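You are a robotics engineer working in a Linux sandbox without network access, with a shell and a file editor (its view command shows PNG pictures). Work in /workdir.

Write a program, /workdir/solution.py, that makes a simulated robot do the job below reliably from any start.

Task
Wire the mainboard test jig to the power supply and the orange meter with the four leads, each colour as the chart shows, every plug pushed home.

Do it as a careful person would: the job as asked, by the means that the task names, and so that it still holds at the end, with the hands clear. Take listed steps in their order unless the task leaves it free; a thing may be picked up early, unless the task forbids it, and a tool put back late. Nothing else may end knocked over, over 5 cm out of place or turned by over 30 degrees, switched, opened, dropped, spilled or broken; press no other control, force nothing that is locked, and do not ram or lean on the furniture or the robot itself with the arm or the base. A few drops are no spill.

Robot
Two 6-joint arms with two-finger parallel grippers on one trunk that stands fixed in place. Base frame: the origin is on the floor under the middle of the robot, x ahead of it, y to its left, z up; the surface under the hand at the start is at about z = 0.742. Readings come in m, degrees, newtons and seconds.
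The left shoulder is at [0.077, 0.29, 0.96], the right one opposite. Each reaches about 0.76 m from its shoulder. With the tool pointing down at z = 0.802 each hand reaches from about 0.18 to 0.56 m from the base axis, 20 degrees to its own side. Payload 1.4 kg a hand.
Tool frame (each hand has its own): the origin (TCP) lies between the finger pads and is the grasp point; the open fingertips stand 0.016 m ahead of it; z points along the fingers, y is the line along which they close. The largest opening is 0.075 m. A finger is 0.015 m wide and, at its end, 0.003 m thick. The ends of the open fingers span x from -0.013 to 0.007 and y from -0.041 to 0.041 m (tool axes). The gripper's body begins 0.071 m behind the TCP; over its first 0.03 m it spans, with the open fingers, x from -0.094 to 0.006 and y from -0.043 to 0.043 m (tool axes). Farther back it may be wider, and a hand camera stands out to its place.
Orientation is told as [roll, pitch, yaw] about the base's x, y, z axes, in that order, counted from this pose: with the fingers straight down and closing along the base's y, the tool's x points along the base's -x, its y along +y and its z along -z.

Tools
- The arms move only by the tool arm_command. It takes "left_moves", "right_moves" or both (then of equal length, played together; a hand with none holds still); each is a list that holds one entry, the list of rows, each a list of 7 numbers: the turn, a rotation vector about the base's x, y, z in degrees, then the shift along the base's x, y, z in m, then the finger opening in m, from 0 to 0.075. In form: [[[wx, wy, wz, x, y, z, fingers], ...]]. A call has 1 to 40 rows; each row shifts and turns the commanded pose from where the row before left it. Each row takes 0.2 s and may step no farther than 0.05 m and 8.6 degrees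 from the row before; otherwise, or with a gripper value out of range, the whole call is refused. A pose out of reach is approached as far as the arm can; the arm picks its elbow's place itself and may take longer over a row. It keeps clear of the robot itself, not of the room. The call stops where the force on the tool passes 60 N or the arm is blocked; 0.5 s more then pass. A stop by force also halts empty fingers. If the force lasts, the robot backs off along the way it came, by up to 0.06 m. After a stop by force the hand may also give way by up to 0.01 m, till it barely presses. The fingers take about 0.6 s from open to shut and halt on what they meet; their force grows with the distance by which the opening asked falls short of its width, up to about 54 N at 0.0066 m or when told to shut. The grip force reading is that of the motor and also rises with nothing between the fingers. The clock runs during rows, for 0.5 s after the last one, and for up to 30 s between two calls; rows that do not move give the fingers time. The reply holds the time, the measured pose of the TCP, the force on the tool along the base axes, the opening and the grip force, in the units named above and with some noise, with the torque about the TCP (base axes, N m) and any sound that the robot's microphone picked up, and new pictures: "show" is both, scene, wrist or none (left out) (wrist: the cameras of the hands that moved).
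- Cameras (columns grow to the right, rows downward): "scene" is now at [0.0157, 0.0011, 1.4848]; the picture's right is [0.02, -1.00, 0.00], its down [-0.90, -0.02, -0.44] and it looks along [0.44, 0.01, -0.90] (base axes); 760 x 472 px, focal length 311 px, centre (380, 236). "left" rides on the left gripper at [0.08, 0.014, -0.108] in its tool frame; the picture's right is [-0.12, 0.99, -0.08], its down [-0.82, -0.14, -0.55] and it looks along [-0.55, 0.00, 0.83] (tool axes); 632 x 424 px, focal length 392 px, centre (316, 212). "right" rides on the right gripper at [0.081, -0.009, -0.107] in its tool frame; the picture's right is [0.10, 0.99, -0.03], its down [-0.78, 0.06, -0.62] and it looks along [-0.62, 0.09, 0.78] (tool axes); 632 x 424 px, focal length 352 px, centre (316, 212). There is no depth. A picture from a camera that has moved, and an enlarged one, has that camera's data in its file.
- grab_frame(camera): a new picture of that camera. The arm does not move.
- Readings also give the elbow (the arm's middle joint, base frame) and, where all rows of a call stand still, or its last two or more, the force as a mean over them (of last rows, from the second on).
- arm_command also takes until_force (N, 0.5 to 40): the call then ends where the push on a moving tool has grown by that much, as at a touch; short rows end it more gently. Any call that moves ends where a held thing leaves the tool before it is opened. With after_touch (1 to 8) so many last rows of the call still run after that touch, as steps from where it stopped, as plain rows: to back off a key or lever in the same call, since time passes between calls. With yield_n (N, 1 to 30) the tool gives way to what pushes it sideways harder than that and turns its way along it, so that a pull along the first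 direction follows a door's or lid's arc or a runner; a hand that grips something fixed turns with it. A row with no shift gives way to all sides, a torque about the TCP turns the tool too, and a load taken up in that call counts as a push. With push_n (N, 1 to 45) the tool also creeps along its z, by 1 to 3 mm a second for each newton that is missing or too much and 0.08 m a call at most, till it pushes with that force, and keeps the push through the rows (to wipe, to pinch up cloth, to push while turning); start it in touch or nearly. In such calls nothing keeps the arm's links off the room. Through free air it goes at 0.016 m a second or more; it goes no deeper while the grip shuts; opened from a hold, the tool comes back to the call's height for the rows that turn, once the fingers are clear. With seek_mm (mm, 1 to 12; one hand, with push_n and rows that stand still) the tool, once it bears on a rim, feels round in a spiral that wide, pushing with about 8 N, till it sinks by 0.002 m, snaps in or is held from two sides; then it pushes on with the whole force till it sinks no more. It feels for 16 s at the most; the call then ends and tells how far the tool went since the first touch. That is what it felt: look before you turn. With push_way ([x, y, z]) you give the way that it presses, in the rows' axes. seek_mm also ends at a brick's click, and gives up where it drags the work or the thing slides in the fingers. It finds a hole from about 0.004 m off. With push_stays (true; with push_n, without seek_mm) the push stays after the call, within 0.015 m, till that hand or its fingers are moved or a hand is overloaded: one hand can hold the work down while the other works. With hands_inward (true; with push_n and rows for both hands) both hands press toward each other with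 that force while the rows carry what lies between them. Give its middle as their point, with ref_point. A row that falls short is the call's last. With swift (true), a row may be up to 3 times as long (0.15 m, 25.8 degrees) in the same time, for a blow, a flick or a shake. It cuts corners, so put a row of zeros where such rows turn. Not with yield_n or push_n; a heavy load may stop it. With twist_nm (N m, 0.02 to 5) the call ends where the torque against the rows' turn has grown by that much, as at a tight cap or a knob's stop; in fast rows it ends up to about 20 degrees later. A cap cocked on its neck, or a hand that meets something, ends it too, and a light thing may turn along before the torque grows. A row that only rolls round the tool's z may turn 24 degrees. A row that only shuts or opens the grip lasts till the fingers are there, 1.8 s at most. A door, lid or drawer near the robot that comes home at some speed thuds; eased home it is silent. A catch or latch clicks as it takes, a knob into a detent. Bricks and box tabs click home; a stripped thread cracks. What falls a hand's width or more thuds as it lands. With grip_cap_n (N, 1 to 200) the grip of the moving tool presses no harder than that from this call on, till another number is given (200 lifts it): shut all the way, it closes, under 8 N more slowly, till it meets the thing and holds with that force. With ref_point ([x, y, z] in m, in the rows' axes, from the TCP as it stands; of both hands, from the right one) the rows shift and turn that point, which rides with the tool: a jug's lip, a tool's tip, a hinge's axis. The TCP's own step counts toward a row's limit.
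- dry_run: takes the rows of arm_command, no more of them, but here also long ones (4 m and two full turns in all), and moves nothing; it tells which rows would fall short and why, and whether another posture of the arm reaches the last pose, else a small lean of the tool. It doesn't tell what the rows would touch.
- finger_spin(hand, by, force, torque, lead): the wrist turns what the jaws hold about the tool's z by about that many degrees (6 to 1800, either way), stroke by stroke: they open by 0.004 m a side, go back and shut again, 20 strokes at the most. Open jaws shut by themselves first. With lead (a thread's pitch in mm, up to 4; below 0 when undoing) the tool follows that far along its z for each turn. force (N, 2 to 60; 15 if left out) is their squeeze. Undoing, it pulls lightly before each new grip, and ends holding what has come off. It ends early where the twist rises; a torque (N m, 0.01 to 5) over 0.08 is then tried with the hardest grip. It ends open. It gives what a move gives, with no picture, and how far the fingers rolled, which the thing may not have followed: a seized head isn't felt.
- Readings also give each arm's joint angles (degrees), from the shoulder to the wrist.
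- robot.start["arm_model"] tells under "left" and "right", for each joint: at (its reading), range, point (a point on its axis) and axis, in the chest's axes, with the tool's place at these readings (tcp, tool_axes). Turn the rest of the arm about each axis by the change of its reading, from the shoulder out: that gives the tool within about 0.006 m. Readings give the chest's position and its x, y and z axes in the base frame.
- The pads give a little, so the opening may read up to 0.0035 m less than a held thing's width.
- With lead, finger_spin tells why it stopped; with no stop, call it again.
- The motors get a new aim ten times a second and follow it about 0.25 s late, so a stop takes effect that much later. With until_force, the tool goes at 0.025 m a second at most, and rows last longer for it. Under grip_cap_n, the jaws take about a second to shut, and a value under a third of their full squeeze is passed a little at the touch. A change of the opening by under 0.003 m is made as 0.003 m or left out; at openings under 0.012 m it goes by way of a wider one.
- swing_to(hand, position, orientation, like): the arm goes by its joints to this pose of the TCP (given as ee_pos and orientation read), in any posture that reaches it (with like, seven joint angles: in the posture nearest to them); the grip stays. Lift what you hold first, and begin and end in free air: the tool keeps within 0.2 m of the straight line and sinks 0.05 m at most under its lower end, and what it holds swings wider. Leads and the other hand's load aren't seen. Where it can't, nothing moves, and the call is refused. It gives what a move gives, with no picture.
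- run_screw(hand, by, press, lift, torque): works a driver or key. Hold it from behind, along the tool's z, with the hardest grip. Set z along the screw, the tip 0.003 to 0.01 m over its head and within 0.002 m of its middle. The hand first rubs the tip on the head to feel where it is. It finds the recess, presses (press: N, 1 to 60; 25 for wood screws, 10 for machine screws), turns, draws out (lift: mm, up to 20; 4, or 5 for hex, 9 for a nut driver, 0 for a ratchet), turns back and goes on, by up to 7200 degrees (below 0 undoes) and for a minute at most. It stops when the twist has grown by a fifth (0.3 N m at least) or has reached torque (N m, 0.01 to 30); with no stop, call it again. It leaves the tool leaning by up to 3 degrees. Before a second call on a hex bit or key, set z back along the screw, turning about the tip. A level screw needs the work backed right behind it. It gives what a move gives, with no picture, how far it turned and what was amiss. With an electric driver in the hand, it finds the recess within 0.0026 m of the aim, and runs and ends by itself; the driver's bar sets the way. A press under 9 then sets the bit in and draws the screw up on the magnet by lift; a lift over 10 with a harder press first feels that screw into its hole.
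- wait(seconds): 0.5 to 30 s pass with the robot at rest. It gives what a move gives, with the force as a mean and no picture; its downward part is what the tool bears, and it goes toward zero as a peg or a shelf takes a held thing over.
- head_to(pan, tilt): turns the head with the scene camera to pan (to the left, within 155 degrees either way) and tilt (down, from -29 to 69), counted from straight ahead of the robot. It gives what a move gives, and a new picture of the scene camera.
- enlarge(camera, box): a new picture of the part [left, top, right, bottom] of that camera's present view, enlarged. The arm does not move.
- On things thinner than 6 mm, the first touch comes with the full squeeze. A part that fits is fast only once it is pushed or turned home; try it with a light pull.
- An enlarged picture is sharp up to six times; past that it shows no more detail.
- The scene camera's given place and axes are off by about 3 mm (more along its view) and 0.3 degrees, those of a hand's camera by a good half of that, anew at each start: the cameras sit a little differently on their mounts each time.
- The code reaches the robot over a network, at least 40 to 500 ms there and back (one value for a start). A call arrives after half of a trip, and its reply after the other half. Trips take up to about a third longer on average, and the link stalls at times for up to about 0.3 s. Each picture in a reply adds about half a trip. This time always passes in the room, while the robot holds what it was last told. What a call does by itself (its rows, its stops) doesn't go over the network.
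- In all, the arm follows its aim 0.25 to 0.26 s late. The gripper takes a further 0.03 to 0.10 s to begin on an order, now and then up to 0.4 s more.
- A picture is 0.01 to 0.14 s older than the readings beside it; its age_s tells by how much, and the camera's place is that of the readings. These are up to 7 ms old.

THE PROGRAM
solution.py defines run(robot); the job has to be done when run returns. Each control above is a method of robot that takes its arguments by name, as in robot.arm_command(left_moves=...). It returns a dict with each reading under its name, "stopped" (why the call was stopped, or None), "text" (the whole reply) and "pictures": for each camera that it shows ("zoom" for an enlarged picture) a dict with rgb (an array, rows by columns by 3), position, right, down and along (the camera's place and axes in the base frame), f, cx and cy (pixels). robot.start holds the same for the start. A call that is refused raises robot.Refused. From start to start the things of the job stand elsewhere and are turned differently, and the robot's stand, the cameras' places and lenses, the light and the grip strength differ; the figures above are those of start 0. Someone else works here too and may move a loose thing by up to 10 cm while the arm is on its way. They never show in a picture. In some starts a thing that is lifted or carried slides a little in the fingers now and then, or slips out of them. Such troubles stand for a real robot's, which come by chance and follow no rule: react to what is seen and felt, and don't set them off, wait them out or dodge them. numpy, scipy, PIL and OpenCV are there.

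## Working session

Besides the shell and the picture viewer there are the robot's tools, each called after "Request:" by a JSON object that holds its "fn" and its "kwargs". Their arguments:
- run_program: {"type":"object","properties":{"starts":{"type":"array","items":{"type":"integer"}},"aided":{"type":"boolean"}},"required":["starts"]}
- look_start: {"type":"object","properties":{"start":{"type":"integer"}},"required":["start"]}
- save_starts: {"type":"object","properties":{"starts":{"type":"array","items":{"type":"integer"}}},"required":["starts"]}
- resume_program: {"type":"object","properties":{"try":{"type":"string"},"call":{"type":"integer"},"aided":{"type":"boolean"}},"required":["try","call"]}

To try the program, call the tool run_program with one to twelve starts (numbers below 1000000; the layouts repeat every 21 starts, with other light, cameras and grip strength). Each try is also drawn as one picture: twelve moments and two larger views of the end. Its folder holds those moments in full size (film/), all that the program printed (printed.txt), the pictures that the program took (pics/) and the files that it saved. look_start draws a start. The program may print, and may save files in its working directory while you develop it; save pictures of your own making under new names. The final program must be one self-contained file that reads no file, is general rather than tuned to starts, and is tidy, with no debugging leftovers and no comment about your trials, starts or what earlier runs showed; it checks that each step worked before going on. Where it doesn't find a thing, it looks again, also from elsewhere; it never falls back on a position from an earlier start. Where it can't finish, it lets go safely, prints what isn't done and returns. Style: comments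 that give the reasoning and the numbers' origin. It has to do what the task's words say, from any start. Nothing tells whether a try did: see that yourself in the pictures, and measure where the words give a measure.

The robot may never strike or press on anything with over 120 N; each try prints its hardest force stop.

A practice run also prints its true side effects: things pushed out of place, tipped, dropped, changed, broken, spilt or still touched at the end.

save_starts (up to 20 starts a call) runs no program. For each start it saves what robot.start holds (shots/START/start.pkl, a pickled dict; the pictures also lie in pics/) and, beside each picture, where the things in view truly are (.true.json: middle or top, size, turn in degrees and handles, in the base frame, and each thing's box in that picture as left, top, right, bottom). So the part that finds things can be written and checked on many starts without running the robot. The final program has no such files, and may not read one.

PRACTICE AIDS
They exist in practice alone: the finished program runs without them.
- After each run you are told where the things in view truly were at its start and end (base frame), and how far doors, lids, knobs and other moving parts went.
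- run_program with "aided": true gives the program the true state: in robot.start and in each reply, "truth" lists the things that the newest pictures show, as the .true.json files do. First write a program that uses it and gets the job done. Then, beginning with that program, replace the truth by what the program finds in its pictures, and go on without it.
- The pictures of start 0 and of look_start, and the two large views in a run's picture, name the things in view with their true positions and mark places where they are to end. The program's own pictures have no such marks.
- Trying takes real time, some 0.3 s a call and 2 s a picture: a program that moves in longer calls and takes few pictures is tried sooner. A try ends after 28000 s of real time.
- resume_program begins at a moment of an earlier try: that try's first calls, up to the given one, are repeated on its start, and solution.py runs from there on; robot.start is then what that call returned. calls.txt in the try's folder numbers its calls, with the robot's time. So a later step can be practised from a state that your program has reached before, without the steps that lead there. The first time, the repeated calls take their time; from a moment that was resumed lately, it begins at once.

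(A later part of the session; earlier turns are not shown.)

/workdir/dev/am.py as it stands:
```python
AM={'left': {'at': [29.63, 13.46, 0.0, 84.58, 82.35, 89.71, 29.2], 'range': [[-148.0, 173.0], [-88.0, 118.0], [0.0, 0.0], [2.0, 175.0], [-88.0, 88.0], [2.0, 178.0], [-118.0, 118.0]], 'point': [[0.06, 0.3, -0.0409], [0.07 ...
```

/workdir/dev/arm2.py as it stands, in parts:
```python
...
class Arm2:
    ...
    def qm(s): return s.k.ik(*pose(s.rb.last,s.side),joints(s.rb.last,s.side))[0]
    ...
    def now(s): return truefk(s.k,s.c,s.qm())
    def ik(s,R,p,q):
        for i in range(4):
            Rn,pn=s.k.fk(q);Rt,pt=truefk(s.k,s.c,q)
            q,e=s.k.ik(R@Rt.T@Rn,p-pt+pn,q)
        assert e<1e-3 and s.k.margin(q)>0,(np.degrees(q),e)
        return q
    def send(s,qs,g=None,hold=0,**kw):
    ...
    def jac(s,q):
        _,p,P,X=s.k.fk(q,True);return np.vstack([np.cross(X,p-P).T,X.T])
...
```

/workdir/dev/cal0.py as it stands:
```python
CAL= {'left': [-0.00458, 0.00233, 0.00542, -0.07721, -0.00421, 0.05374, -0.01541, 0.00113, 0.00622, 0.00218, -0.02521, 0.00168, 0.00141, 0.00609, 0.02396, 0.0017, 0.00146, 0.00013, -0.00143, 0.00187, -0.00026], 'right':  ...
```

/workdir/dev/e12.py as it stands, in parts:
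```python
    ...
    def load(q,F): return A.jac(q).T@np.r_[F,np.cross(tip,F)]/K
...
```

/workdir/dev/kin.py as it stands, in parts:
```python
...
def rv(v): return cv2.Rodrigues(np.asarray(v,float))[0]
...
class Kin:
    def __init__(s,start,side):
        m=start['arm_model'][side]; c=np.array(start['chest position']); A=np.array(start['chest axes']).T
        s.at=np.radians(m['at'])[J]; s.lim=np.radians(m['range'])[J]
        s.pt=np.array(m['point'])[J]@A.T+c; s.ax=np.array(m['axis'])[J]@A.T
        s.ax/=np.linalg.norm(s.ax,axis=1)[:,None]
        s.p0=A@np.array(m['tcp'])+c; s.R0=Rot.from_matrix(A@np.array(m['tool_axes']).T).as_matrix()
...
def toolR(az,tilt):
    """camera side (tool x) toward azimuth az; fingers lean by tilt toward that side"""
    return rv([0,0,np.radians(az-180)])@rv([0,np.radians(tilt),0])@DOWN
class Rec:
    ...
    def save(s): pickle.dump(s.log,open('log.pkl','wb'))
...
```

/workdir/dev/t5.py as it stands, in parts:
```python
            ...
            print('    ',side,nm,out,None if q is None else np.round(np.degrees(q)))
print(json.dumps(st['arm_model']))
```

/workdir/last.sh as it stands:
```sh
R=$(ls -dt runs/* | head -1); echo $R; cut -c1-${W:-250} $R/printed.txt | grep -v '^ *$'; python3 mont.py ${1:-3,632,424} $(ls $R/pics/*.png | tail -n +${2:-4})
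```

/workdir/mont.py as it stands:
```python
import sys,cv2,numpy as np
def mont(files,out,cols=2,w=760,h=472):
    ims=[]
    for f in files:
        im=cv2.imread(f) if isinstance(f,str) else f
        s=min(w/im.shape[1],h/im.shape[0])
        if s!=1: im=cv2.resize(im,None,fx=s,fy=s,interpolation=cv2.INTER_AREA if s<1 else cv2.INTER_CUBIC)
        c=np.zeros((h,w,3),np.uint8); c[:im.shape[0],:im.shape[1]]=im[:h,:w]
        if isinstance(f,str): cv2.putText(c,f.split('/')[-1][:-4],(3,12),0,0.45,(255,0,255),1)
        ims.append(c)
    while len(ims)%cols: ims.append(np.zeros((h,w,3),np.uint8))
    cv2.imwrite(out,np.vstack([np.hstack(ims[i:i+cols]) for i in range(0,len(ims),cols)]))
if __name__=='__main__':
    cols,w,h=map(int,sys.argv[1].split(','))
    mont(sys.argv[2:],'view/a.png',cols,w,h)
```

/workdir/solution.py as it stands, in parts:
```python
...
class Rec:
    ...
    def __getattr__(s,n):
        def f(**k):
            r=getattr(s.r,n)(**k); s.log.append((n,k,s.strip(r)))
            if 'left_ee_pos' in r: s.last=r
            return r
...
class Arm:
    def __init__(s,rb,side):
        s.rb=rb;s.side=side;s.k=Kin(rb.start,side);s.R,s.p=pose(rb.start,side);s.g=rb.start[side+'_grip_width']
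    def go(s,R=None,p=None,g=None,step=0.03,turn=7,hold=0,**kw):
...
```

View /workdir/view/a.png

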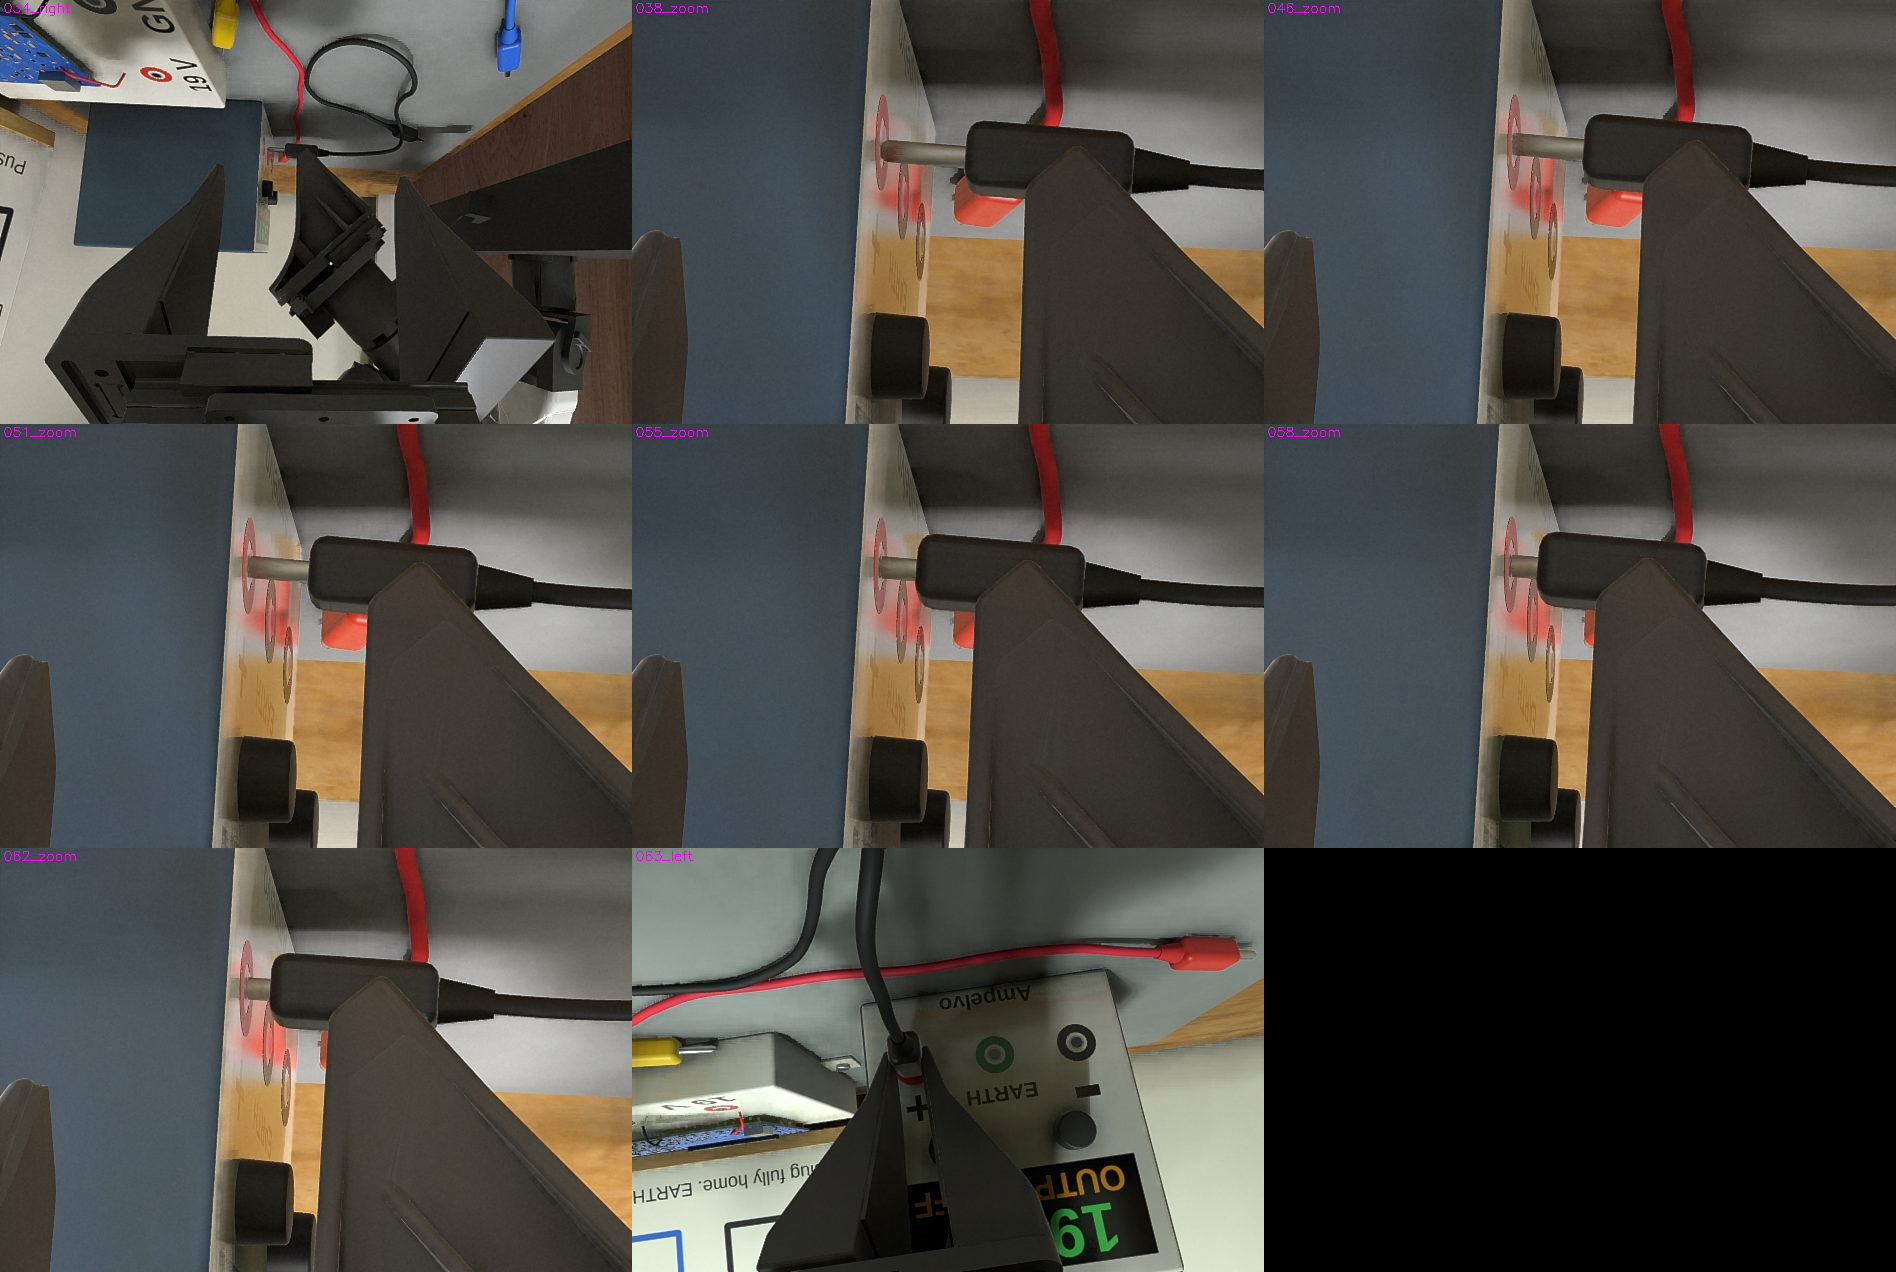

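```bash
cd /workdir && python3 - <<'EOF'
import pickle,numpy as np
for run,side in(('018_start0','left'),('017_start0','left')):
  log=pickle.load(open(f'runs/{run}/log.pkl','rb'))
  for n,k,r in log:
    if n=='arm_command':
        F=np.array(r[side+'_wrist_force']);T=np.array(r[side+'_wrist_torque'])
        tip=np.array([0.035,0,-0.011])
        print(F,T,'about pin',np.round(T-np.cross(tip,F),2))
EOF
```

```text
[-1.6  0.3  0.5] [0.01 0.02 0.03] about pin [0.01 0.02 0.02]
[-0.1 -0.5 -1.6] [ 0.03 -0.03 -0.01] about pin [ 0.04 -0.09  0.01]
[-3.7  0.6  0.1] [-0.04  0.05  0.02] about pin [-0.05  0.01 -0.  ]
[-2.7  0.4  0.5] [-0.03  0.    0.04] about pin [-0.03 -0.01  0.03]
[ 0.7 -1.1 -2. ] [0.04 0.11 0.01] about pin [0.05 0.05 0.05]
[-0.8  0.   0.7] [0.01 0.17 0.01] about pin [0.01 0.19 0.01]
[-1.5  0.  -0.5] [-0.01  0.17 -0.01] about pin [-0.01  0.14 -0.01]
[-2.1 -0.4 -0.8] [ 0.02  0.22 -0.01] about pin [0.02 0.17 0.  ]
[-2.8 -0.5 -2. ] [0.02 0.17 0.03] about pin [0.03 0.07 0.05]
[-5.3  1.1  0.8] [-0.06  0.12 -0.05] about pin [-0.07  0.09 -0.09]
[-8.2 -0.5  3.6] [-0.01 -0.04  0.  ] about pin [-0.   -0.    0.02]
[-11.2  -0.4   4.3] [-0.08 -0.1   0.02] about pin [-0.08 -0.07  0.03]
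[-9.  -0.7  3. ] [0.06 0.16 0.01] about pin [0.07 0.17 0.03]
[-13.    0.5   4.9] [-0.14 -0.17  0.02] about pin [-0.15 -0.14  0.  ]
[-20.7   0.1  17. ] [-0.11 -0.56  0.04] about pin [-0.11 -0.19  0.04]
[-24.5   1.2  16.2] [-0.14 -0.61 -0.01] about pin [-0.15 -0.31 -0.05]
[-25.4  -1.9  22.8] [-0.02 -0.65  0.03] about pin [ 0.   -0.13  0.1 ]
[-25.4   1.2  19.7] [-0.09 -0.48 -0.01] about pin [-0.1  -0.07 -0.05]
[ 0.2 -0.8  0.4] [ 0.    0.03 -0.02] about pin [0.01 0.05 0.01]
[-3.5  0.1  0. ] [-0.09  0.01  0.02] about pin [-0.09 -0.03  0.02]
[-4.4  0.6 -0.3] [-0.05 -0.05  0.03] about pin [-0.06 -0.11  0.01]
[-1.7 -0.4 -1.1] [0.   0.03 0.05] about pin [ 0.   -0.03  0.06]
[-4.1  0.2 -1.2] [-0.03  0.09  0.01] about pin [-0.03  0.    0.  ]
[-0.8 -0.4  0.1] [0.01 0.24 0.03] about pin [0.01 0.23 0.04]
[-4.5 -0.3  1.4] [0.01 0.07 0.02] about pin [0.01 0.07 0.03]
[-6.4 -1.2  0.5] [-0.04 -0.03  0.05] about pin [-0.03 -0.08  0.09]
[-6.8 -0.2  3.4] [-0.04  0.    0.06] about pin [-0.04  0.04  0.07]
[-11.1   0.8   5.6] [-0.04 -0.11  0.03] about pin [-0.05 -0.04  0.  ]
[-8.3  0.6  3.9] [-0.05  0.08 -0.03] about pin [-0.06  0.13 -0.05]
[-10.3  -3.1   6.2] [ 0.01 -0.1   0.03] about pin [0.04 0.   0.14]
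[-16.9  -0.2   9.1] [-0.04 -0.29  0.05] about pin [-0.04 -0.16  0.06]
[-22.3  -0.5  13.3] [-0.11 -0.59  0.05] about pin [-0.1  -0.37  0.07]
[-23.2   0.4  18. ] [-0.12 -0.68  0.05] about pin [-0.12 -0.31  0.04]
```

```bash
cd /workdir && cat > dev/e13.py <<'EOF'
def tr(rb,r,name='black banana'):
    return [(t['centre'],t.get('yaw'),t.get('tilt')) for t in r.get('truth',[]) if (name in t['name'] and t['centre'][2]>.76) or 'supply' in t['name']]
K=np.array([230,230,230,14,14,11.])
def run(robot):
    np.set_printoptions(precision=4,suppress=True,linewidth=250)
    rb=Rec(robot); A=Arm2(rb,'left',CAL['left']);A.g=0
    R=toolR(183,-45.5);A.q=A.qm()-np.radians([ 0.04,-0.74,1.59,-0.86,0.1,0.42])
    p0=np.array([0.3275,0.2067,0.7974]);u=np.array([.9986,.052,0]);tip=u*0.036-[0,0,0.011]
    b=A.q-A.qm()
    def cmd(F,D,roll):
        pz=p0+u*((A.now()[1]-p0)@u);Q=rv(u*np.radians(roll))
        q=A.ik(Q@R,pz+tip-Q@tip,A.q);f=u*F+[0,0,-D]
        return q+b+A.jac(q).T@np.r_[f,np.cross(Q@tip,f)]/K
    for F in [1,2,4,6,8,10,12,14,16,16,18,18,20,20,22,22,24,24]:
        if (A.now()[1]-p0)@u>0.04:break
        D=DOWNR*max(0,F-1)
        r=A.send([cmd(F,D,a*(F>3)) for a in (3,6,6,0,-6,-6,0,6,6,0,-6,-6,0)],hold=2);snap='snap' in r['text']
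        print(F,D,np.round(A.now()[1]*1e3,1),r['left_wrist_force'],np.round(r['left_wrist_torque']-np.cross(tip,r['left_wrist_force']),2),tr(rb,r))
        if snap or r['stopped']:break
    r=rb.grab_frame(camera='left')
    rb.save()
    print(' '*3000)
DOWNR=1.0
EOF
cat dev/kin.py dev/arm2.py dev/cal0.py dev/e13.py > solution.py
```

```text
(no output)
```

Request:
{"fn": "resume_program", "kwargs": {"try": "016_start0", "call": 24, "aided": true}}

```text
start 0: the program ran to its end; ended at 83 s after 14 calls; force stops 0; side effects: rig black lead b is still touched; picture: runs/019_start0/film.png
truly, at the start (base frame, m): red patch lead middle [0.354, 0.104, 0.746]; red banana plug middle [0.37, 0.329, 0.748], turned -29.0 degrees; red banana plug middle [0.407, -0.123, 0.748], turned 12.0 degrees; yellow patch lead middle [0.354, -0.127, 0.746]; yellow banana plug middle [0.399, 0.093, 0.748], turned -15.0 degrees; yellow banana plug middle [0.399, -0.341, 0.748], turned -5.0 degrees; black patch lead middle [0.28, 0.0, 0.746]; black banana plug middle [0.246, 0.223, 0.748], turned 17.0 degrees; black banana plug middle [0.23, -0.222, 0.748], turned -9.0 degrees; blue patch lead middle [0.266, -0.128, 0.745]; blue banana plug middle [0.234, 0.092, 0.748], turned 33.0 degrees; blue banana plug middle [0.318, -0.337, 0.748], turned 33.0 degrees; small power supply middle [0.447, 0.247, 0.806], turned -87.0 degrees; orange meter middle [0.504, -0.289, 0.76], turned -86.0 degrees
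truly, at the end (base frame, m): red patch lead middle [0.368, 0.108, 0.746]; red banana plug middle [0.368, 0.342, 0.748], turned -16.0 degrees; red banana plug middle [0.407, -0.123, 0.748], turned 12.0 degrees; yellow patch lead middle [0.354, -0.127, 0.746]; yellow banana plug middle [0.399, 0.093, 0.748], turned -15.0 degrees; yellow banana plug middle [0.399, -0.341, 0.748], turned -5.0 degrees; black patch lead middle [0.308, 0.163, 0.753]; black banana plug middle [0.244, 0.231, 0.748], turned 58.0 degrees; black banana plug middle [0.374, 0.21, 0.775], turned 93.0 degrees; blue patch lead middle [0.265, -0.128, 0.745]; blue banana plug middle [0.234, 0.092, 0.748], turned 32.0 degrees; blue banana plug middle [0.317, -0.336, 0.748], turned 32.0 degrees; small power supply middle [0.446, 0.248, 0.806], turned -88.0 degrees; orange meter middle [0.504, -0.289, 0.76], turned -86.0 degrees
```

```bash
cd /workdir && W=200 bash last.sh 3,632,424 1 | tail -22
```

```text
runs/019_start0
1 0.0 [340.9 205.8 799. ] [0.1, 0.2, 1.4] [-0.02  0.08 -0.04] [([0.36, 0.208, 0.779], 93.0, 90), ([0.447, 0.247, 0.806], -87.0, 0)]
2 1.0 [342.4 206.9 797.2] [-0.6, -0.5, -0.8] [0.04 0.   0.01] [([0.361, 0.208, 0.777], 93.0, 90), ([0.447, 0.247, 0.806], -87.0, 0)]
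4 3.0 [342.1 206.9 798. ] [-3.0, 1.4, -3.0] [-0.11 -0.1  -0.08] [([0.361, 0.208, 0.778], 93.0, 89), ([0.447, 0.247, 0.806], -87.0, 0)]
6 5.0 [342.5 205.6 797.3] [-3.2, 1.3, 0.3] [-0.05 -0.03 -0.01] [([0.361, 0.208, 0.777], 93.0, 89), ([0.447, 0.247, 0.806], -87.0, 0)]
8 7.0 [343.  207.1 796.4] [-0.3, 1.3, -3.7] [-0.07  0.03 -0.05] [([0.362, 0.209, 0.776], 93.0, 89), ([0.446, 0.248, 0.806], -87.0, 0)]
10 9.0 [344.8 207.7 796.5] [-3.1, 0.3, -0.3] [-0.    0.04  0.  ] [([0.363, 0.209, 0.776], 93.0, 89), ([0.446, 0.248, 0.806], -87.0, 0)]
12 11.0 [346.3 207.9 796.1] [-5.2, 2.1, 2.5] [-0.06  0.   -0.07] [([0.364, 0.209, 0.776], 93.0, 89), ([0.446, 0.248, 0.806], -87.0, 0)]
14 13.0 [348.4 207.6 796.7] [-1.8, 1.5, -3.7] [-0.08  0.05 -0.06] [([0.367, 0.21, 0.776], 93.0, 89), ([0.446, 0.248, 0.806], -88.0, 0)]
16 15.0 [350.3 208.7 796.6] [-6.7, 1.8, 1.6] [-0.05  0.1  -0.09] [([0.368, 0.21, 0.776], 93.0, 89), ([0.446, 0.248, 0.806], -88.0, 0)]
16 15.0 [351.6 209.1 795.9] [-17.9, 1.5, 12.6] [-0.15 -0.27 -0.06] [([0.369, 0.21, 0.776], 93.0, 89), ([0.446, 0.248, 0.806], -88.0, 0)]
18 17.0 [352.9 209.9 795.2] [-22.8, 0.8, 19.0] [-0.19 -0.11 -0.1 ] [([0.37, 0.21, 0.775], 93.0, 90), ([0.446, 0.248, 0.806], -88.0, 0)]
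18 17.0 [354.7 209.8 795.5] [-12.4, 2.7, 5.6] [-0.14 -0.1  -0.13] [([0.372, 0.21, 0.775], 93.0, 90), ([0.446, 0.248, 0.806], -88.0, 0)]
   !! ['heard: snap']
20 19.0 [356.7 209.5 795.4] [-12.4, 2.8, 6.4] [-0.15 -0.01 -0.15] [([0.374, 0.21, 0.775], 93.0, 90), ([0.446, 0.248, 0.806], -88.0, 0)]
```

```bash
mkdir -p /workdir/src && cd /workdir && cat > src/a_geom.py <<'EOF'
"""Wire the test jig to the power supply and the meter with four banana leads.

Lengths are in metres, forces in newtons and angles in radians unless a name says otherwise.
"""
import itertools
from collections import namedtuple

import cv2
import numpy as np
from scipy import ndimage
from scipy.optimize import least_squares, minimize
from scipy.spatial.transform import Rotation

DEG = np.pi / 180
MM = 0.001
UP = np.array([0.0, 0.0, 1.0])


class Failed(Exception):
    """A step did not work; the message says which."""


# ---------------------------------------------------------------- geometry

def norm(v):
    return np.linalg.norm(v, axis=-1)


def unit(v):
    return np.asarray(v, float) / norm(v)[..., None]


def heading(azimuth):
    return np.stack([np.cos(azimuth), np.sin(azimuth), 0 * azimuth], -1)


def azimuth_of(v):
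    return np.arctan2(v[..., 1], v[..., 0])


def turn(axis, angle=1.0):
    """Rotation matrices about one axis; `angle` may be an array."""
    vectors = np.multiply.outer(angle, np.asarray(axis, float))
    return Rotation.from_rotvec(vectors.reshape(-1, 3)).as_matrix().reshape(vectors.shape + (3,))


def rotation_vector(matrix):
    return Rotation.from_matrix(matrix).as_rotvec()


def apply(matrix, v):
    return np.einsum('...ij,...j->...i', matrix, v)


def grid(*ranges):
    """Every combination of the given values, as one flat array for each range."""
    return [values.ravel() for values in np.meshgrid(*ranges, indexing='ij')]


class Frame:
    """An origin and three axes (the columns of `axes`)."""

    def __init__(self, origin, axes):
        self.origin, self.axes = np.asarray(origin, float), np.asarray(axes, float)

    @classmethod
    def level(cls, origin, azimuth):
        return cls(origin, turn(UP, azimuth))

    def world(self, local):
        return self.origin + np.asarray(local) @ self.axes.T

    def local(self, world):
        return (np.asarray(world) - self.origin) @ self.axes


class Box:
    """The space between two corners in a frame."""

    def __init__(self, frame, low, high):
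        self.frame, self.low, self.high = frame, np.asarray(low, float), np.asarray(high, float)

    def distance(self, points):
        beyond = np.abs(self.frame.local(points) - (self.low + self.high) / 2) - (self.high - self.low) / 2
        return norm(np.maximum(beyond, 0)) + np.minimum(beyond.max(-1), 0)

    def corners(self):
        return self.frame.world(list(itertools.product(*zip(self.low, self.high))))


class Patch:
    """A pixel grid on a frame's x-y plane: columns run along x, rows against y."""

    def __init__(self, frame, x_range, y_range, pitch):
        self.frame, self.pitch = frame, pitch
        self.corner = np.array([x_range[0], y_range[1]])
        self.shape = (int(np.ptp(y_range) / pitch) + 1, int(np.ptp(x_range) / pitch) + 1)

    def world(self, pixels):
        flat = self.corner + np.asarray(pixels) * [self.pitch, -self.pitch]
        return self.frame.origin + flat @ self.frame.axes[:, :2].T

    def pixel(self, points):
        return (self.frame.local(points)[..., :2] - self.corner) / [self.pitch, -self.pitch]

    def points(self):
        return self.world(np.stack(np.meshgrid(np.arange(self.shape[1]), np.arange(self.shape[0])), -1))


def sample(image, pixels, outside=0.0):
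    """Values of a one-channel image at (column, row) places."""
    return ndimage.map_coordinates(image, [pixels[..., 1], pixels[..., 0]], order=1, cval=outside)


class View:
    """A picture and the pinhole camera that took it."""

    def __init__(self, picture):
        self.rgb, self.focal = np.asarray(picture['rgb'], np.uint8), picture['f']
        # The camera data count from a pixel's corner, arrays from its middle.
        self.centre = np.array([picture['cx'], picture['cy']]) - 0.5
        self.frame = Frame(picture['position'], np.transpose([picture[k] for k in ('right', 'down', 'along')]))

    def pixel(self, points):
        local = self.frame.local(points)
        return self.centre + self.focal * local[..., :2] / np.maximum(local[..., 2:], 1e-4)

    def ray(self, pixels):
        flat = (np.asarray(pixels) - self.centre) / self.focal
        return unit(flat @ self.frame.axes[:, :2].T + self.frame.axes[:, 2])

    def inset(self, pixels):
        """How far the pixels lie inside the picture's border."""
        return np.minimum(pixels, np.array(self.rgb.shape[1::-1]) - 1 - pixels).min(-1)


def pierce(origin, rays, plane):
    """Where rays from `origin` meet the x-y plane of the frame `plane`."""
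    normal = plane.axes[:, 2]
    return origin + rays * (((plane.origin - origin) @ normal) / (rays @ normal))[..., None]


def rectify(views, patch):
    """The patch seen square on, pieced together from the views; black where none shows it."""
    points = patch.points()
    image, best = np.zeros(patch.shape + (3,), np.uint8), np.full(patch.shape, 2.0)
    for view in views:
        pixels = view.pixel(points).astype(np.float32)
        inset = view.inset(pixels)
        better = inset > best
        image[better] = cv2.remap(view.rgb, pixels, None, cv2.INTER_LINEAR)[better]
        best = np.maximum(best, inset)
    return image


EOF
cat > src/b_kin.py <<'EOF'
# ---------------------------------------------------------------- the arm's kinematics

# What separates the true arm from its readings, and how large each part may be expected to be:
# zero errors of the six joints (the wrist's are the "2 to 6 degrees" of the robot's data), shift
# and tilt of the arm's foot, and give of joints 2 to 5 under gravity (rad per N m).
ERROR_MEAN = np.r_[np.zeros(11), 0.001, 0.001, 0.008, 0.016]
ERROR_SPREAD = np.r_[[0.01] * 3, [0.05] * 3, [0.012] * 3, [0.012] * 2, 0.001, 0.002, 0.006, 0.01]

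Chain = namedtuple('Chain', 'joints axes tool tcp')


class Kinematics:
    """A yaw joint, three pitch joints, a wrist yaw and a roll; all angles are 0 with the arm straight up.

    The sizes and limits are taken from the robot's arm model. Every method takes stacks of poses."""

    def __init__(self, start, side):
        model = start['arm_model'][side]
        used = [0, 1, 3, 4, 5, 6]                   # the model's third joint is a rigid placeholder
        chest = Frame(start['chest position'], np.transpose(start['chest axes']))
        points = chest.world(model['point'])[used]
        tool = Frame(chest.world(model['tcp']), chest.axes @ np.transpose(model['tool_axes']))
        self.hand = -np.array([tool.local(points[5])[0], 0, tool.local(points[4])[2]])
        self.foot = np.r_[points[0, :2], points[1, 2]]
        self.shoulder = norm(points[1] - self.foot)
        links = np.diff([*points[1:4], tool.world(-self.hand)], axis=0)
        self.lengths = norm(links)
        pitches = np.arctan2(links @ unit(points[1] - self.foot), links[:, 2])
        offsets = np.diff(pitches, prepend=0) - np.radians(model['at'])[used][1:4]
        self.limits = np.radians(model['range'])[used]
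        self.limits[1:4] += wrapped(offsets)[:, None]
        self.limits[0] = [-100 * DEG, 100 * DEG]    # the work lies in front of the robot
        self.error = ERROR_MEAN.copy()

    def chain(self, q):
        """The arm as the motors read it."""
        q = np.asarray(q, float)
        out = heading(q[..., 0])
        across = np.cross(UP, out)
        pitches = np.cumsum(q[..., 1:4], -1)
        joints = [self.foot + 0 * out, self.foot + self.shoulder * out]
        for i, length in enumerate(self.lengths):
            pitch = pitches[..., i, None]
            joints.append(joints[-1] + length * (np.sin(pitch) * out + np.cos(pitch) * UP))
        wrist = turn(UP, q[..., 0]) @ turn([0, 1, 0], pitches[..., 2])
        tool = wrist @ turn([1, 0, 0], q[..., 4]) @ turn(UP, q[..., 5])
        axes = [UP + 0 * out, across, across, across, wrist[..., 0], tool[..., 2]]
        return Chain(np.stack(joints + joints[-1:], -2), np.stack(axes, -2), tool, joints[-1] + tool @ self.hand)

    def angles(self, tool, tcp):
        """Inverse of `chain`. A pose out of reach gives a straight elbow, which is beyond its limit."""
        wrist = tcp - tool @ self.hand - self.foot
        yaw = azimuth_of(wrist)
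        out = heading(yaw)
        pitch = np.arctan2((tool[..., 2] * out).sum(-1), tool[..., 2, 2])
        r = (wrist * out).sum(-1) - self.shoulder - self.lengths[2] * np.sin(pitch)
        h = wrist[..., 2] - self.lengths[2] * np.cos(pitch)
        upper, fore = self.lengths[:2]
        elbow = np.arccos(np.clip((r * r + h * h - upper ** 2 - fore ** 2) / (2 * upper * fore), -1, 1))
        lift = np.arctan2(r, h) - np.arctan2(fore * np.sin(elbow), upper + fore * np.cos(elbow))
        rest = np.swapaxes(turn(UP, yaw) @ turn([0, 1, 0], pitch), -1, -2) @ tool
        return np.stack([yaw, lift, elbow, wrapped(pitch - lift - elbow),
                         np.arctan2(-rest[..., 1, 2], rest[..., 2, 2]),
                         np.arctan2(-rest[..., 0, 1], rest[..., 0, 0])], -1)

    def deviation(self, q, error):
        """True joint angles less the read ones. The masses are rough: the fitted give absorbs their scale."""
        joints, axes, tool, tcp = self.chain(q)
        masses = [(1.2, joints[..., 1:3, :].mean(-2)), (1.0, joints[..., 2:4, :].mean(-2)),
                  (0.45, joints[..., 3:5, :].mean(-2)), (1.1, tcp + tool @ [-0.035, 0, -0.105])]
        deviation = error[:6] + np.zeros(np.shape(q))
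        for j in range(1, 5):
            moment = sum(9.8 * mass * np.cross(UP, centre - joints[..., j, :]) for mass, centre in masses[j - 1:])
            deviation[..., j] += error[10 + j] * (moment * axes[..., j, :]).sum(-1)
        return deviation

    def pose(self, q, error=None):
        """The true tool axes and TCP at the read angles q."""
        error = self.error if error is None else error
        _, _, tool, tcp = self.chain(q + self.deviation(q, error))
        tilt = turn([error[9], error[10], 0])
        return tilt @ tool, self.foot + error[6:9] + (tcp - self.foot) @ tilt.T

    def solve(self, tool, tcp):
        """Inverse of `pose`."""
        tilt = turn([self.error[9], self.error[10], 0])
        shape = np.broadcast_shapes(np.shape(tool)[:-2], np.shape(tcp)[:-1])
        q = true = self.angles(np.broadcast_to(tilt.T @ tool, shape + (3, 3)),
                               self.foot + (tcp - self.foot - self.error[6:9]) @ tilt)
        for _ in range(3):
            q = true - self.deviation(q, self.error)
        return q

    def slack(self, q):
        """How far the nearest joint is from its limit."""
        return np.minimum(q - self.limits[:, 0], self.limits[:, 1] - q).min(-1)


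EOF
python3 - <<'EOF'
s=open('/workdir/src/a_geom.py').read()
s=s.replace('''def turn(axis''','''def wrapped(angle):
    return (angle + np.pi) % (2 * np.pi) - np.pi


def turn(axis''')
open('/workdir/src/a_geom.py','w').write(s)
EOF
cat > dev/t7.py <<'EOF'
exec(open('src/a_geom.py').read());exec(open('src/b_kin.py').read())
import pickle
np.set_printoptions(precision=4,suppress=True,linewidth=200)
log=pickle.load(open('runs/004_start3/log.pkl','rb'))
for side in('left','right'):
    k=Kinematics(log[0][2],side);print(k.hand,k.foot,k.shoulder,k.lengths,np.degrees(k.limits).T)
    for n,a,r in log[::4]:
        if side+'_ee_pos' not in r: continue
        R=Rotation.from_euler('xyz',r[side+'_orientation'],degrees=True).as_matrix()@np.diag([-1,1,-1.]);p=np.array(r[side+'_ee_pos'])
        q=k.angles(R,p);c=k.chain(q);Rt,pt=k.pose(q)
        print(np.round(np.degrees(q),1),r[side+'_joint angles'],np.abs(c.tool-R).max().round(6),np.abs(c.tcp-p).max().round(6),np.abs(k.solve(Rt,pt)-q).max().round(6))
EOF
python3 dev/t7.py
```

```text
[ 0.044  -0.      0.1663] [0.0601 0.3    0.96  ] 0.019997001374726157 [0.264  0.2523 0.074 ] [[-100.      -88.0172  -11.741   -74.2445    2.     -118.    ]
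 [ 100.      117.9828  161.259   101.7555  178.      118.    ]]
[-30.5  14.6  77.2  87.9   0.4 -30.2] [30.5, 14.7, 0.0, 90.8, 74.2, 89.6, 30.2] 0.0 0.0 0.0
[50.8 -2.3 87.5 81.3  0.8 -0.1] [-50.7, -2.3, 0.0, 101.3, 67.5, 89.3, 0.2] 0.0 0.0 0.0
[-11.6  41.1  32.5 101.1   5.4   6.9] [11.6, 41.2, 0.0, 46.1, 87.4, 84.6, -6.9] 0.0 0.0 0.0
[-7.1 17.8 75.7 81.8 -0.5 -0.9] [7.1, 17.9, 0.0, 89.4, 68.1, 90.5, 0.9] 0.0 0.0 0.0
[ -6.1  28.2  64.9  92.1   1.9 -36. ] [6.1, 28.2, 0.0, 78.7, 78.4, 88.1, 36.0] 0.0 0.0 0.0
[ -25.9    1.9   95.6   69.   -12.6 -111. ] [25.9, 2.0, 0.0, 109.3, 55.2, 102.6, 110.9] 0.0 0.0 0.0
[  45.1   32.9   62.7   92.8   27.5 -100. ] [-45.0, 33.0, 0.0, 76.4, 79.1, 62.4, 100.0] 0.0 0.0 0.0
[  45.9   28.2   71.1   88.9   28.3 -101.8] [-45.9, 28.2, 0.0, 84.9, 75.2, 61.6, 101.7] 0.0 0.0 0.0
[  45.9   28.2   71.1   88.9   28.3 -101.8] [-45.9, 28.2, 0.0, 84.9, 75.2, 61.6, 101.7] 0.0 0.0 0.0
[  45.9   28.2   71.1   88.9   28.3 -101.8] [-45.9, 28.2, 0.0, 84.9, 75.2, 61.6, 101.7] 0.0 0.0 0.0
[  45.9   28.2   71.1   88.9   28.3 -101.8] [-45.9, 28.2, 0.0, 84.9, 75.2, 61.6, 101.7] 0.0 0.0 0.0
[  45.9   28.2   71.1   88.9   28.3 -101.8] [-45.9, 28.2, 0.0, 84.9, 75.2, 61.6, 101.7] 0.0 0.0 0.0
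[ 0.0439 -0.      0.1663] [ 0.0599 -0.3     0.96  ] 0.019985996695446547 [0.264  0.2523 0.0741] [[-100.      -88.0015  -11.7631  -74.1899    2.     -118.    ]
 [ 100.      117.9985  161.2369  101.8101  178.      118.    ]]
[18.1 16.1 75.3 88.4 -0.4 17.9] [18.1, 16.1, 0.0, 89.0, 74.6, 89.6, 17.9] 0.0 0.0 0.0
[-84.4   3.9  81.4  79.7   0.2   0.4] [-84.5, 3.9, 0.0, 95.1, 65.9, 90.2, 0.4] 0.0 0.0 0.0
[-84.5   3.9  81.4  79.7   0.2   0.4] [-84.5, 3.9, 0.0, 95.1, 65.9, 90.2, 0.4] 0.0 0.0 0.0
[-84.5   3.9  81.4  79.7   0.2   0.4] [-84.5, 3.9, 0.0, 95.1, 65.9, 90.2, 0.4] 0.0 0.0 0.0
[-84.5   3.9  81.4  79.7   0.2   0.4] [-84.5, 3.9, 0.0, 95.1, 65.9, 90.2, 0.4] 0.0 0.0 0.0
[-84.5   3.9  81.4  79.7   0.2   0.4] [-84.5, 3.9, 0.0, 95.1, 65.9, 90.2, 0.4] 0.0 0.0 0.0
[-84.4   3.8  81.5  79.7   0.2   0.4] [-84.5, 3.9, 0.0, 95.2, 65.9, 90.2, 0.4] 0.0 0.0 0.0
[ 29.7  46.   38.6  84.1 -11.2 -94.8] [29.8, 46.0, 0.0, 52.5, 70.2, 78.8, -94.8] 0.0 0.0 0.0
[37.7 32.2 47.1 62.9 -3.3 -9.3] [37.7, 32.1, 0.0, 61.0, 49.1, 86.8, -9.2] 0.0 0.0 0.0
[48.6 31.9 65.1 67.8 39.2 50.6] [48.6, 31.9, 0.0, 78.9, 54.1, 129.2, 50.6] 0.0 0.0 0.0
[ 39.1  49.9  30.   90.   24.9 100.1] [39.1, 49.9, 0.0, 43.8, 76.2, 115.0, 100.1] 0.0 0.0 0.0
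[-84.5   3.4  81.7  79.8   0.3   0.3] [-84.5, 3.5, 0.0, 95.4, 66.0, 90.3, 0.3] 0.0 0.0 0.0
```

```bash
cd /workdir && python3 - <<'EOF'
s=open('src/b_kin.py').read()
s=s.replace("""        self.limits[0] = [-100 * DEG, 100 * DEG]    # the work lies in front of the robot
""","""        self.limits[4] -= 90 * DEG                  # the wrist yaw reads 90 degrees when straight
        self.limits[0] = [-100 * DEG, 100 * DEG]    # the work lies in front of the robot
        self.limits[2, 0] = 12 * DEG                # keep off the singular, fully stretched elbow
""")
open('src/b_kin.py','w').write(s)
EOF
cat > src/c_arm.py <<'EOF'
# ---------------------------------------------------------------- moving an arm

class Link:
    """The robot, with its latest readings kept."""

    def __init__(self, robot):
        self.robot, self.readings = robot, robot.start

    def call(self, control, **arguments):
        try:
            reply = getattr(self.robot, control)(**arguments)
        except self.robot.Refused as refusal:
            raise Failed(f'{control} was refused: {refusal}') from refusal
        if 'left_ee_pos' in reply:
            self.readings = reply
        return reply

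    def enlarge(self, camera, whole, middle, zoom):
        """An enlarged view round the pixel `middle` of the camera's view `whole`."""
        size = np.array(whole.rgb.shape[1::-1])
        span = np.round(size / np.clip(zoom, 1, 6))
        corner = np.clip(np.round(middle - span / 2), 0, size - span)
        reply = self.call('enlarge', camera=camera, box=[int(v) for v in np.r_[corner, corner + span]])
        return View(reply['pictures']['zoom'])


class Arm(Kinematics):
    """One arm with its gripper and camera."""

    # Folded up above its own shoulder, where it neither hides the bench nor meets a wall.
    PARK = np.array([0, -45, 65, 80, 0, 0]) * DEG

    def __init__(self, link, side):
        super().__init__(link.robot.start, side)
        self.link, self.side = link, side
        self.aim, self.opening = self.q, min(self.read('grip_width'), 0.075)

    def read(self, name):
        return self.link.readings[f'{self.side}_{name}']

    def read_frame(self):
        axes = Rotation.from_euler('xyz', self.read('orientation'), degrees=True).as_matrix()
        return Frame(self.read('ee_pos'), axes @ np.diag([-1.0, 1.0, -1.0]))

    @property
    def q(self):
        """The joint angles, worked out from the pose reading, which is finer than their own."""
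        frame = self.read_frame()
        return self.angles(frame.axes, frame.origin)

    def rows(self, path):
        """Rows that lead through the joint angles in `path`, kept under the 0.05 m and 8.6 degrees a row may take."""
        rows = []
        for a, b in zip(path[:-1], path[1:]):
            for count in itertools.count(1):
                _, _, tool, tcp = self.chain(np.linspace(a, b, count + 1))
                turns = np.degrees(rotation_vector(tool[1:] @ np.swapaxes(tool[:-1], 1, 2)))
                shifts = np.diff(tcp, axis=0)
                if norm(turns).max() < 7 and norm(shifts).max() < 0.04:
                    break
            rows += np.c_[turns, shifts, np.full(count, self.opening)].tolist()
        return rows

    def play(self, path, rest=0, **options):
        """Lead the motors' aim through `path` and let it stand for `rest` rows."""
        rows = self.rows([self.aim, *path] + [path[-1]] * rest)
        self.aim = path[-1]
        for first in range(0, len(rows), 40):
            reply = self.link.call('arm_command', **{self.side + '_moves': [rows[first:first + 40]]}, **options)
            if reply['stopped'] or 'out of reach' in reply['text']:
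                self.aim = self.q
                raise Failed(f"the {self.side} arm was stopped: {reply['stopped'] or 'out of reach'}")
        return reply

    def move(self, path, rest=0):
        """A move through free air. It counts from where the arm is, so that no error builds up in the aim."""
        self.aim = self.q
        self.play(path, rest)


EOF
cat > dev/devlib.py <<'EOF'

import pickle,time
np.set_printoptions(precision=4,suppress=True,linewidth=250)
class Rec:
    def __init__(s,robot): s.r=robot; s.log=[('start',{},s.strip(robot.start))]; s.Refused=robot.Refused; s.start=robot.start; s.last=robot.start
    def strip(s,r):
        r=dict(r); r['pictures']={c:{k:v for k,v in p.items() if k!='rgb'} for c,p in r.get('pictures',{}).items()}; return r
    def __getattr__(s,n):
        if n.startswith('__'): raise AttributeError(n)
        def f(**k):
            r=getattr(s.r,n)(**k); s.log.append((n,k,s.strip(r))); s.last=r
            return r
        return f
    def save(s): pickle.dump(s.log,open('log.pkl','wb'))
EOF
cat > dev/d1.py <<'EOF'
def run(robot):
    rb=Rec(robot);link=Link(rb)
    for s in('left','right'): Arm(link,s).move([Arm.PARK])
    link.call('head_to',pan=10,tilt=10)
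    whole=View(link.call('head_to',pan=0,tilt=58)['pictures']['scene'])
    for x,y in itertools.product((0.58,0.3),(0.37,0.03,-0.31)):
        link.enlarge('scene',whole,whole.pixel([x,y,0.742]),1150/whole.focal)
    link.enlarge('scene',whole,whole.pixel([0.62,0.03,0.9]),800/whole.focal)
    rb.save();print(' '*3000)
EOF
cat src/a_geom.py src/b_kin.py src/c_arm.py dev/devlib.py dev/d1.py > solution.py
```

```text
(no output)
```

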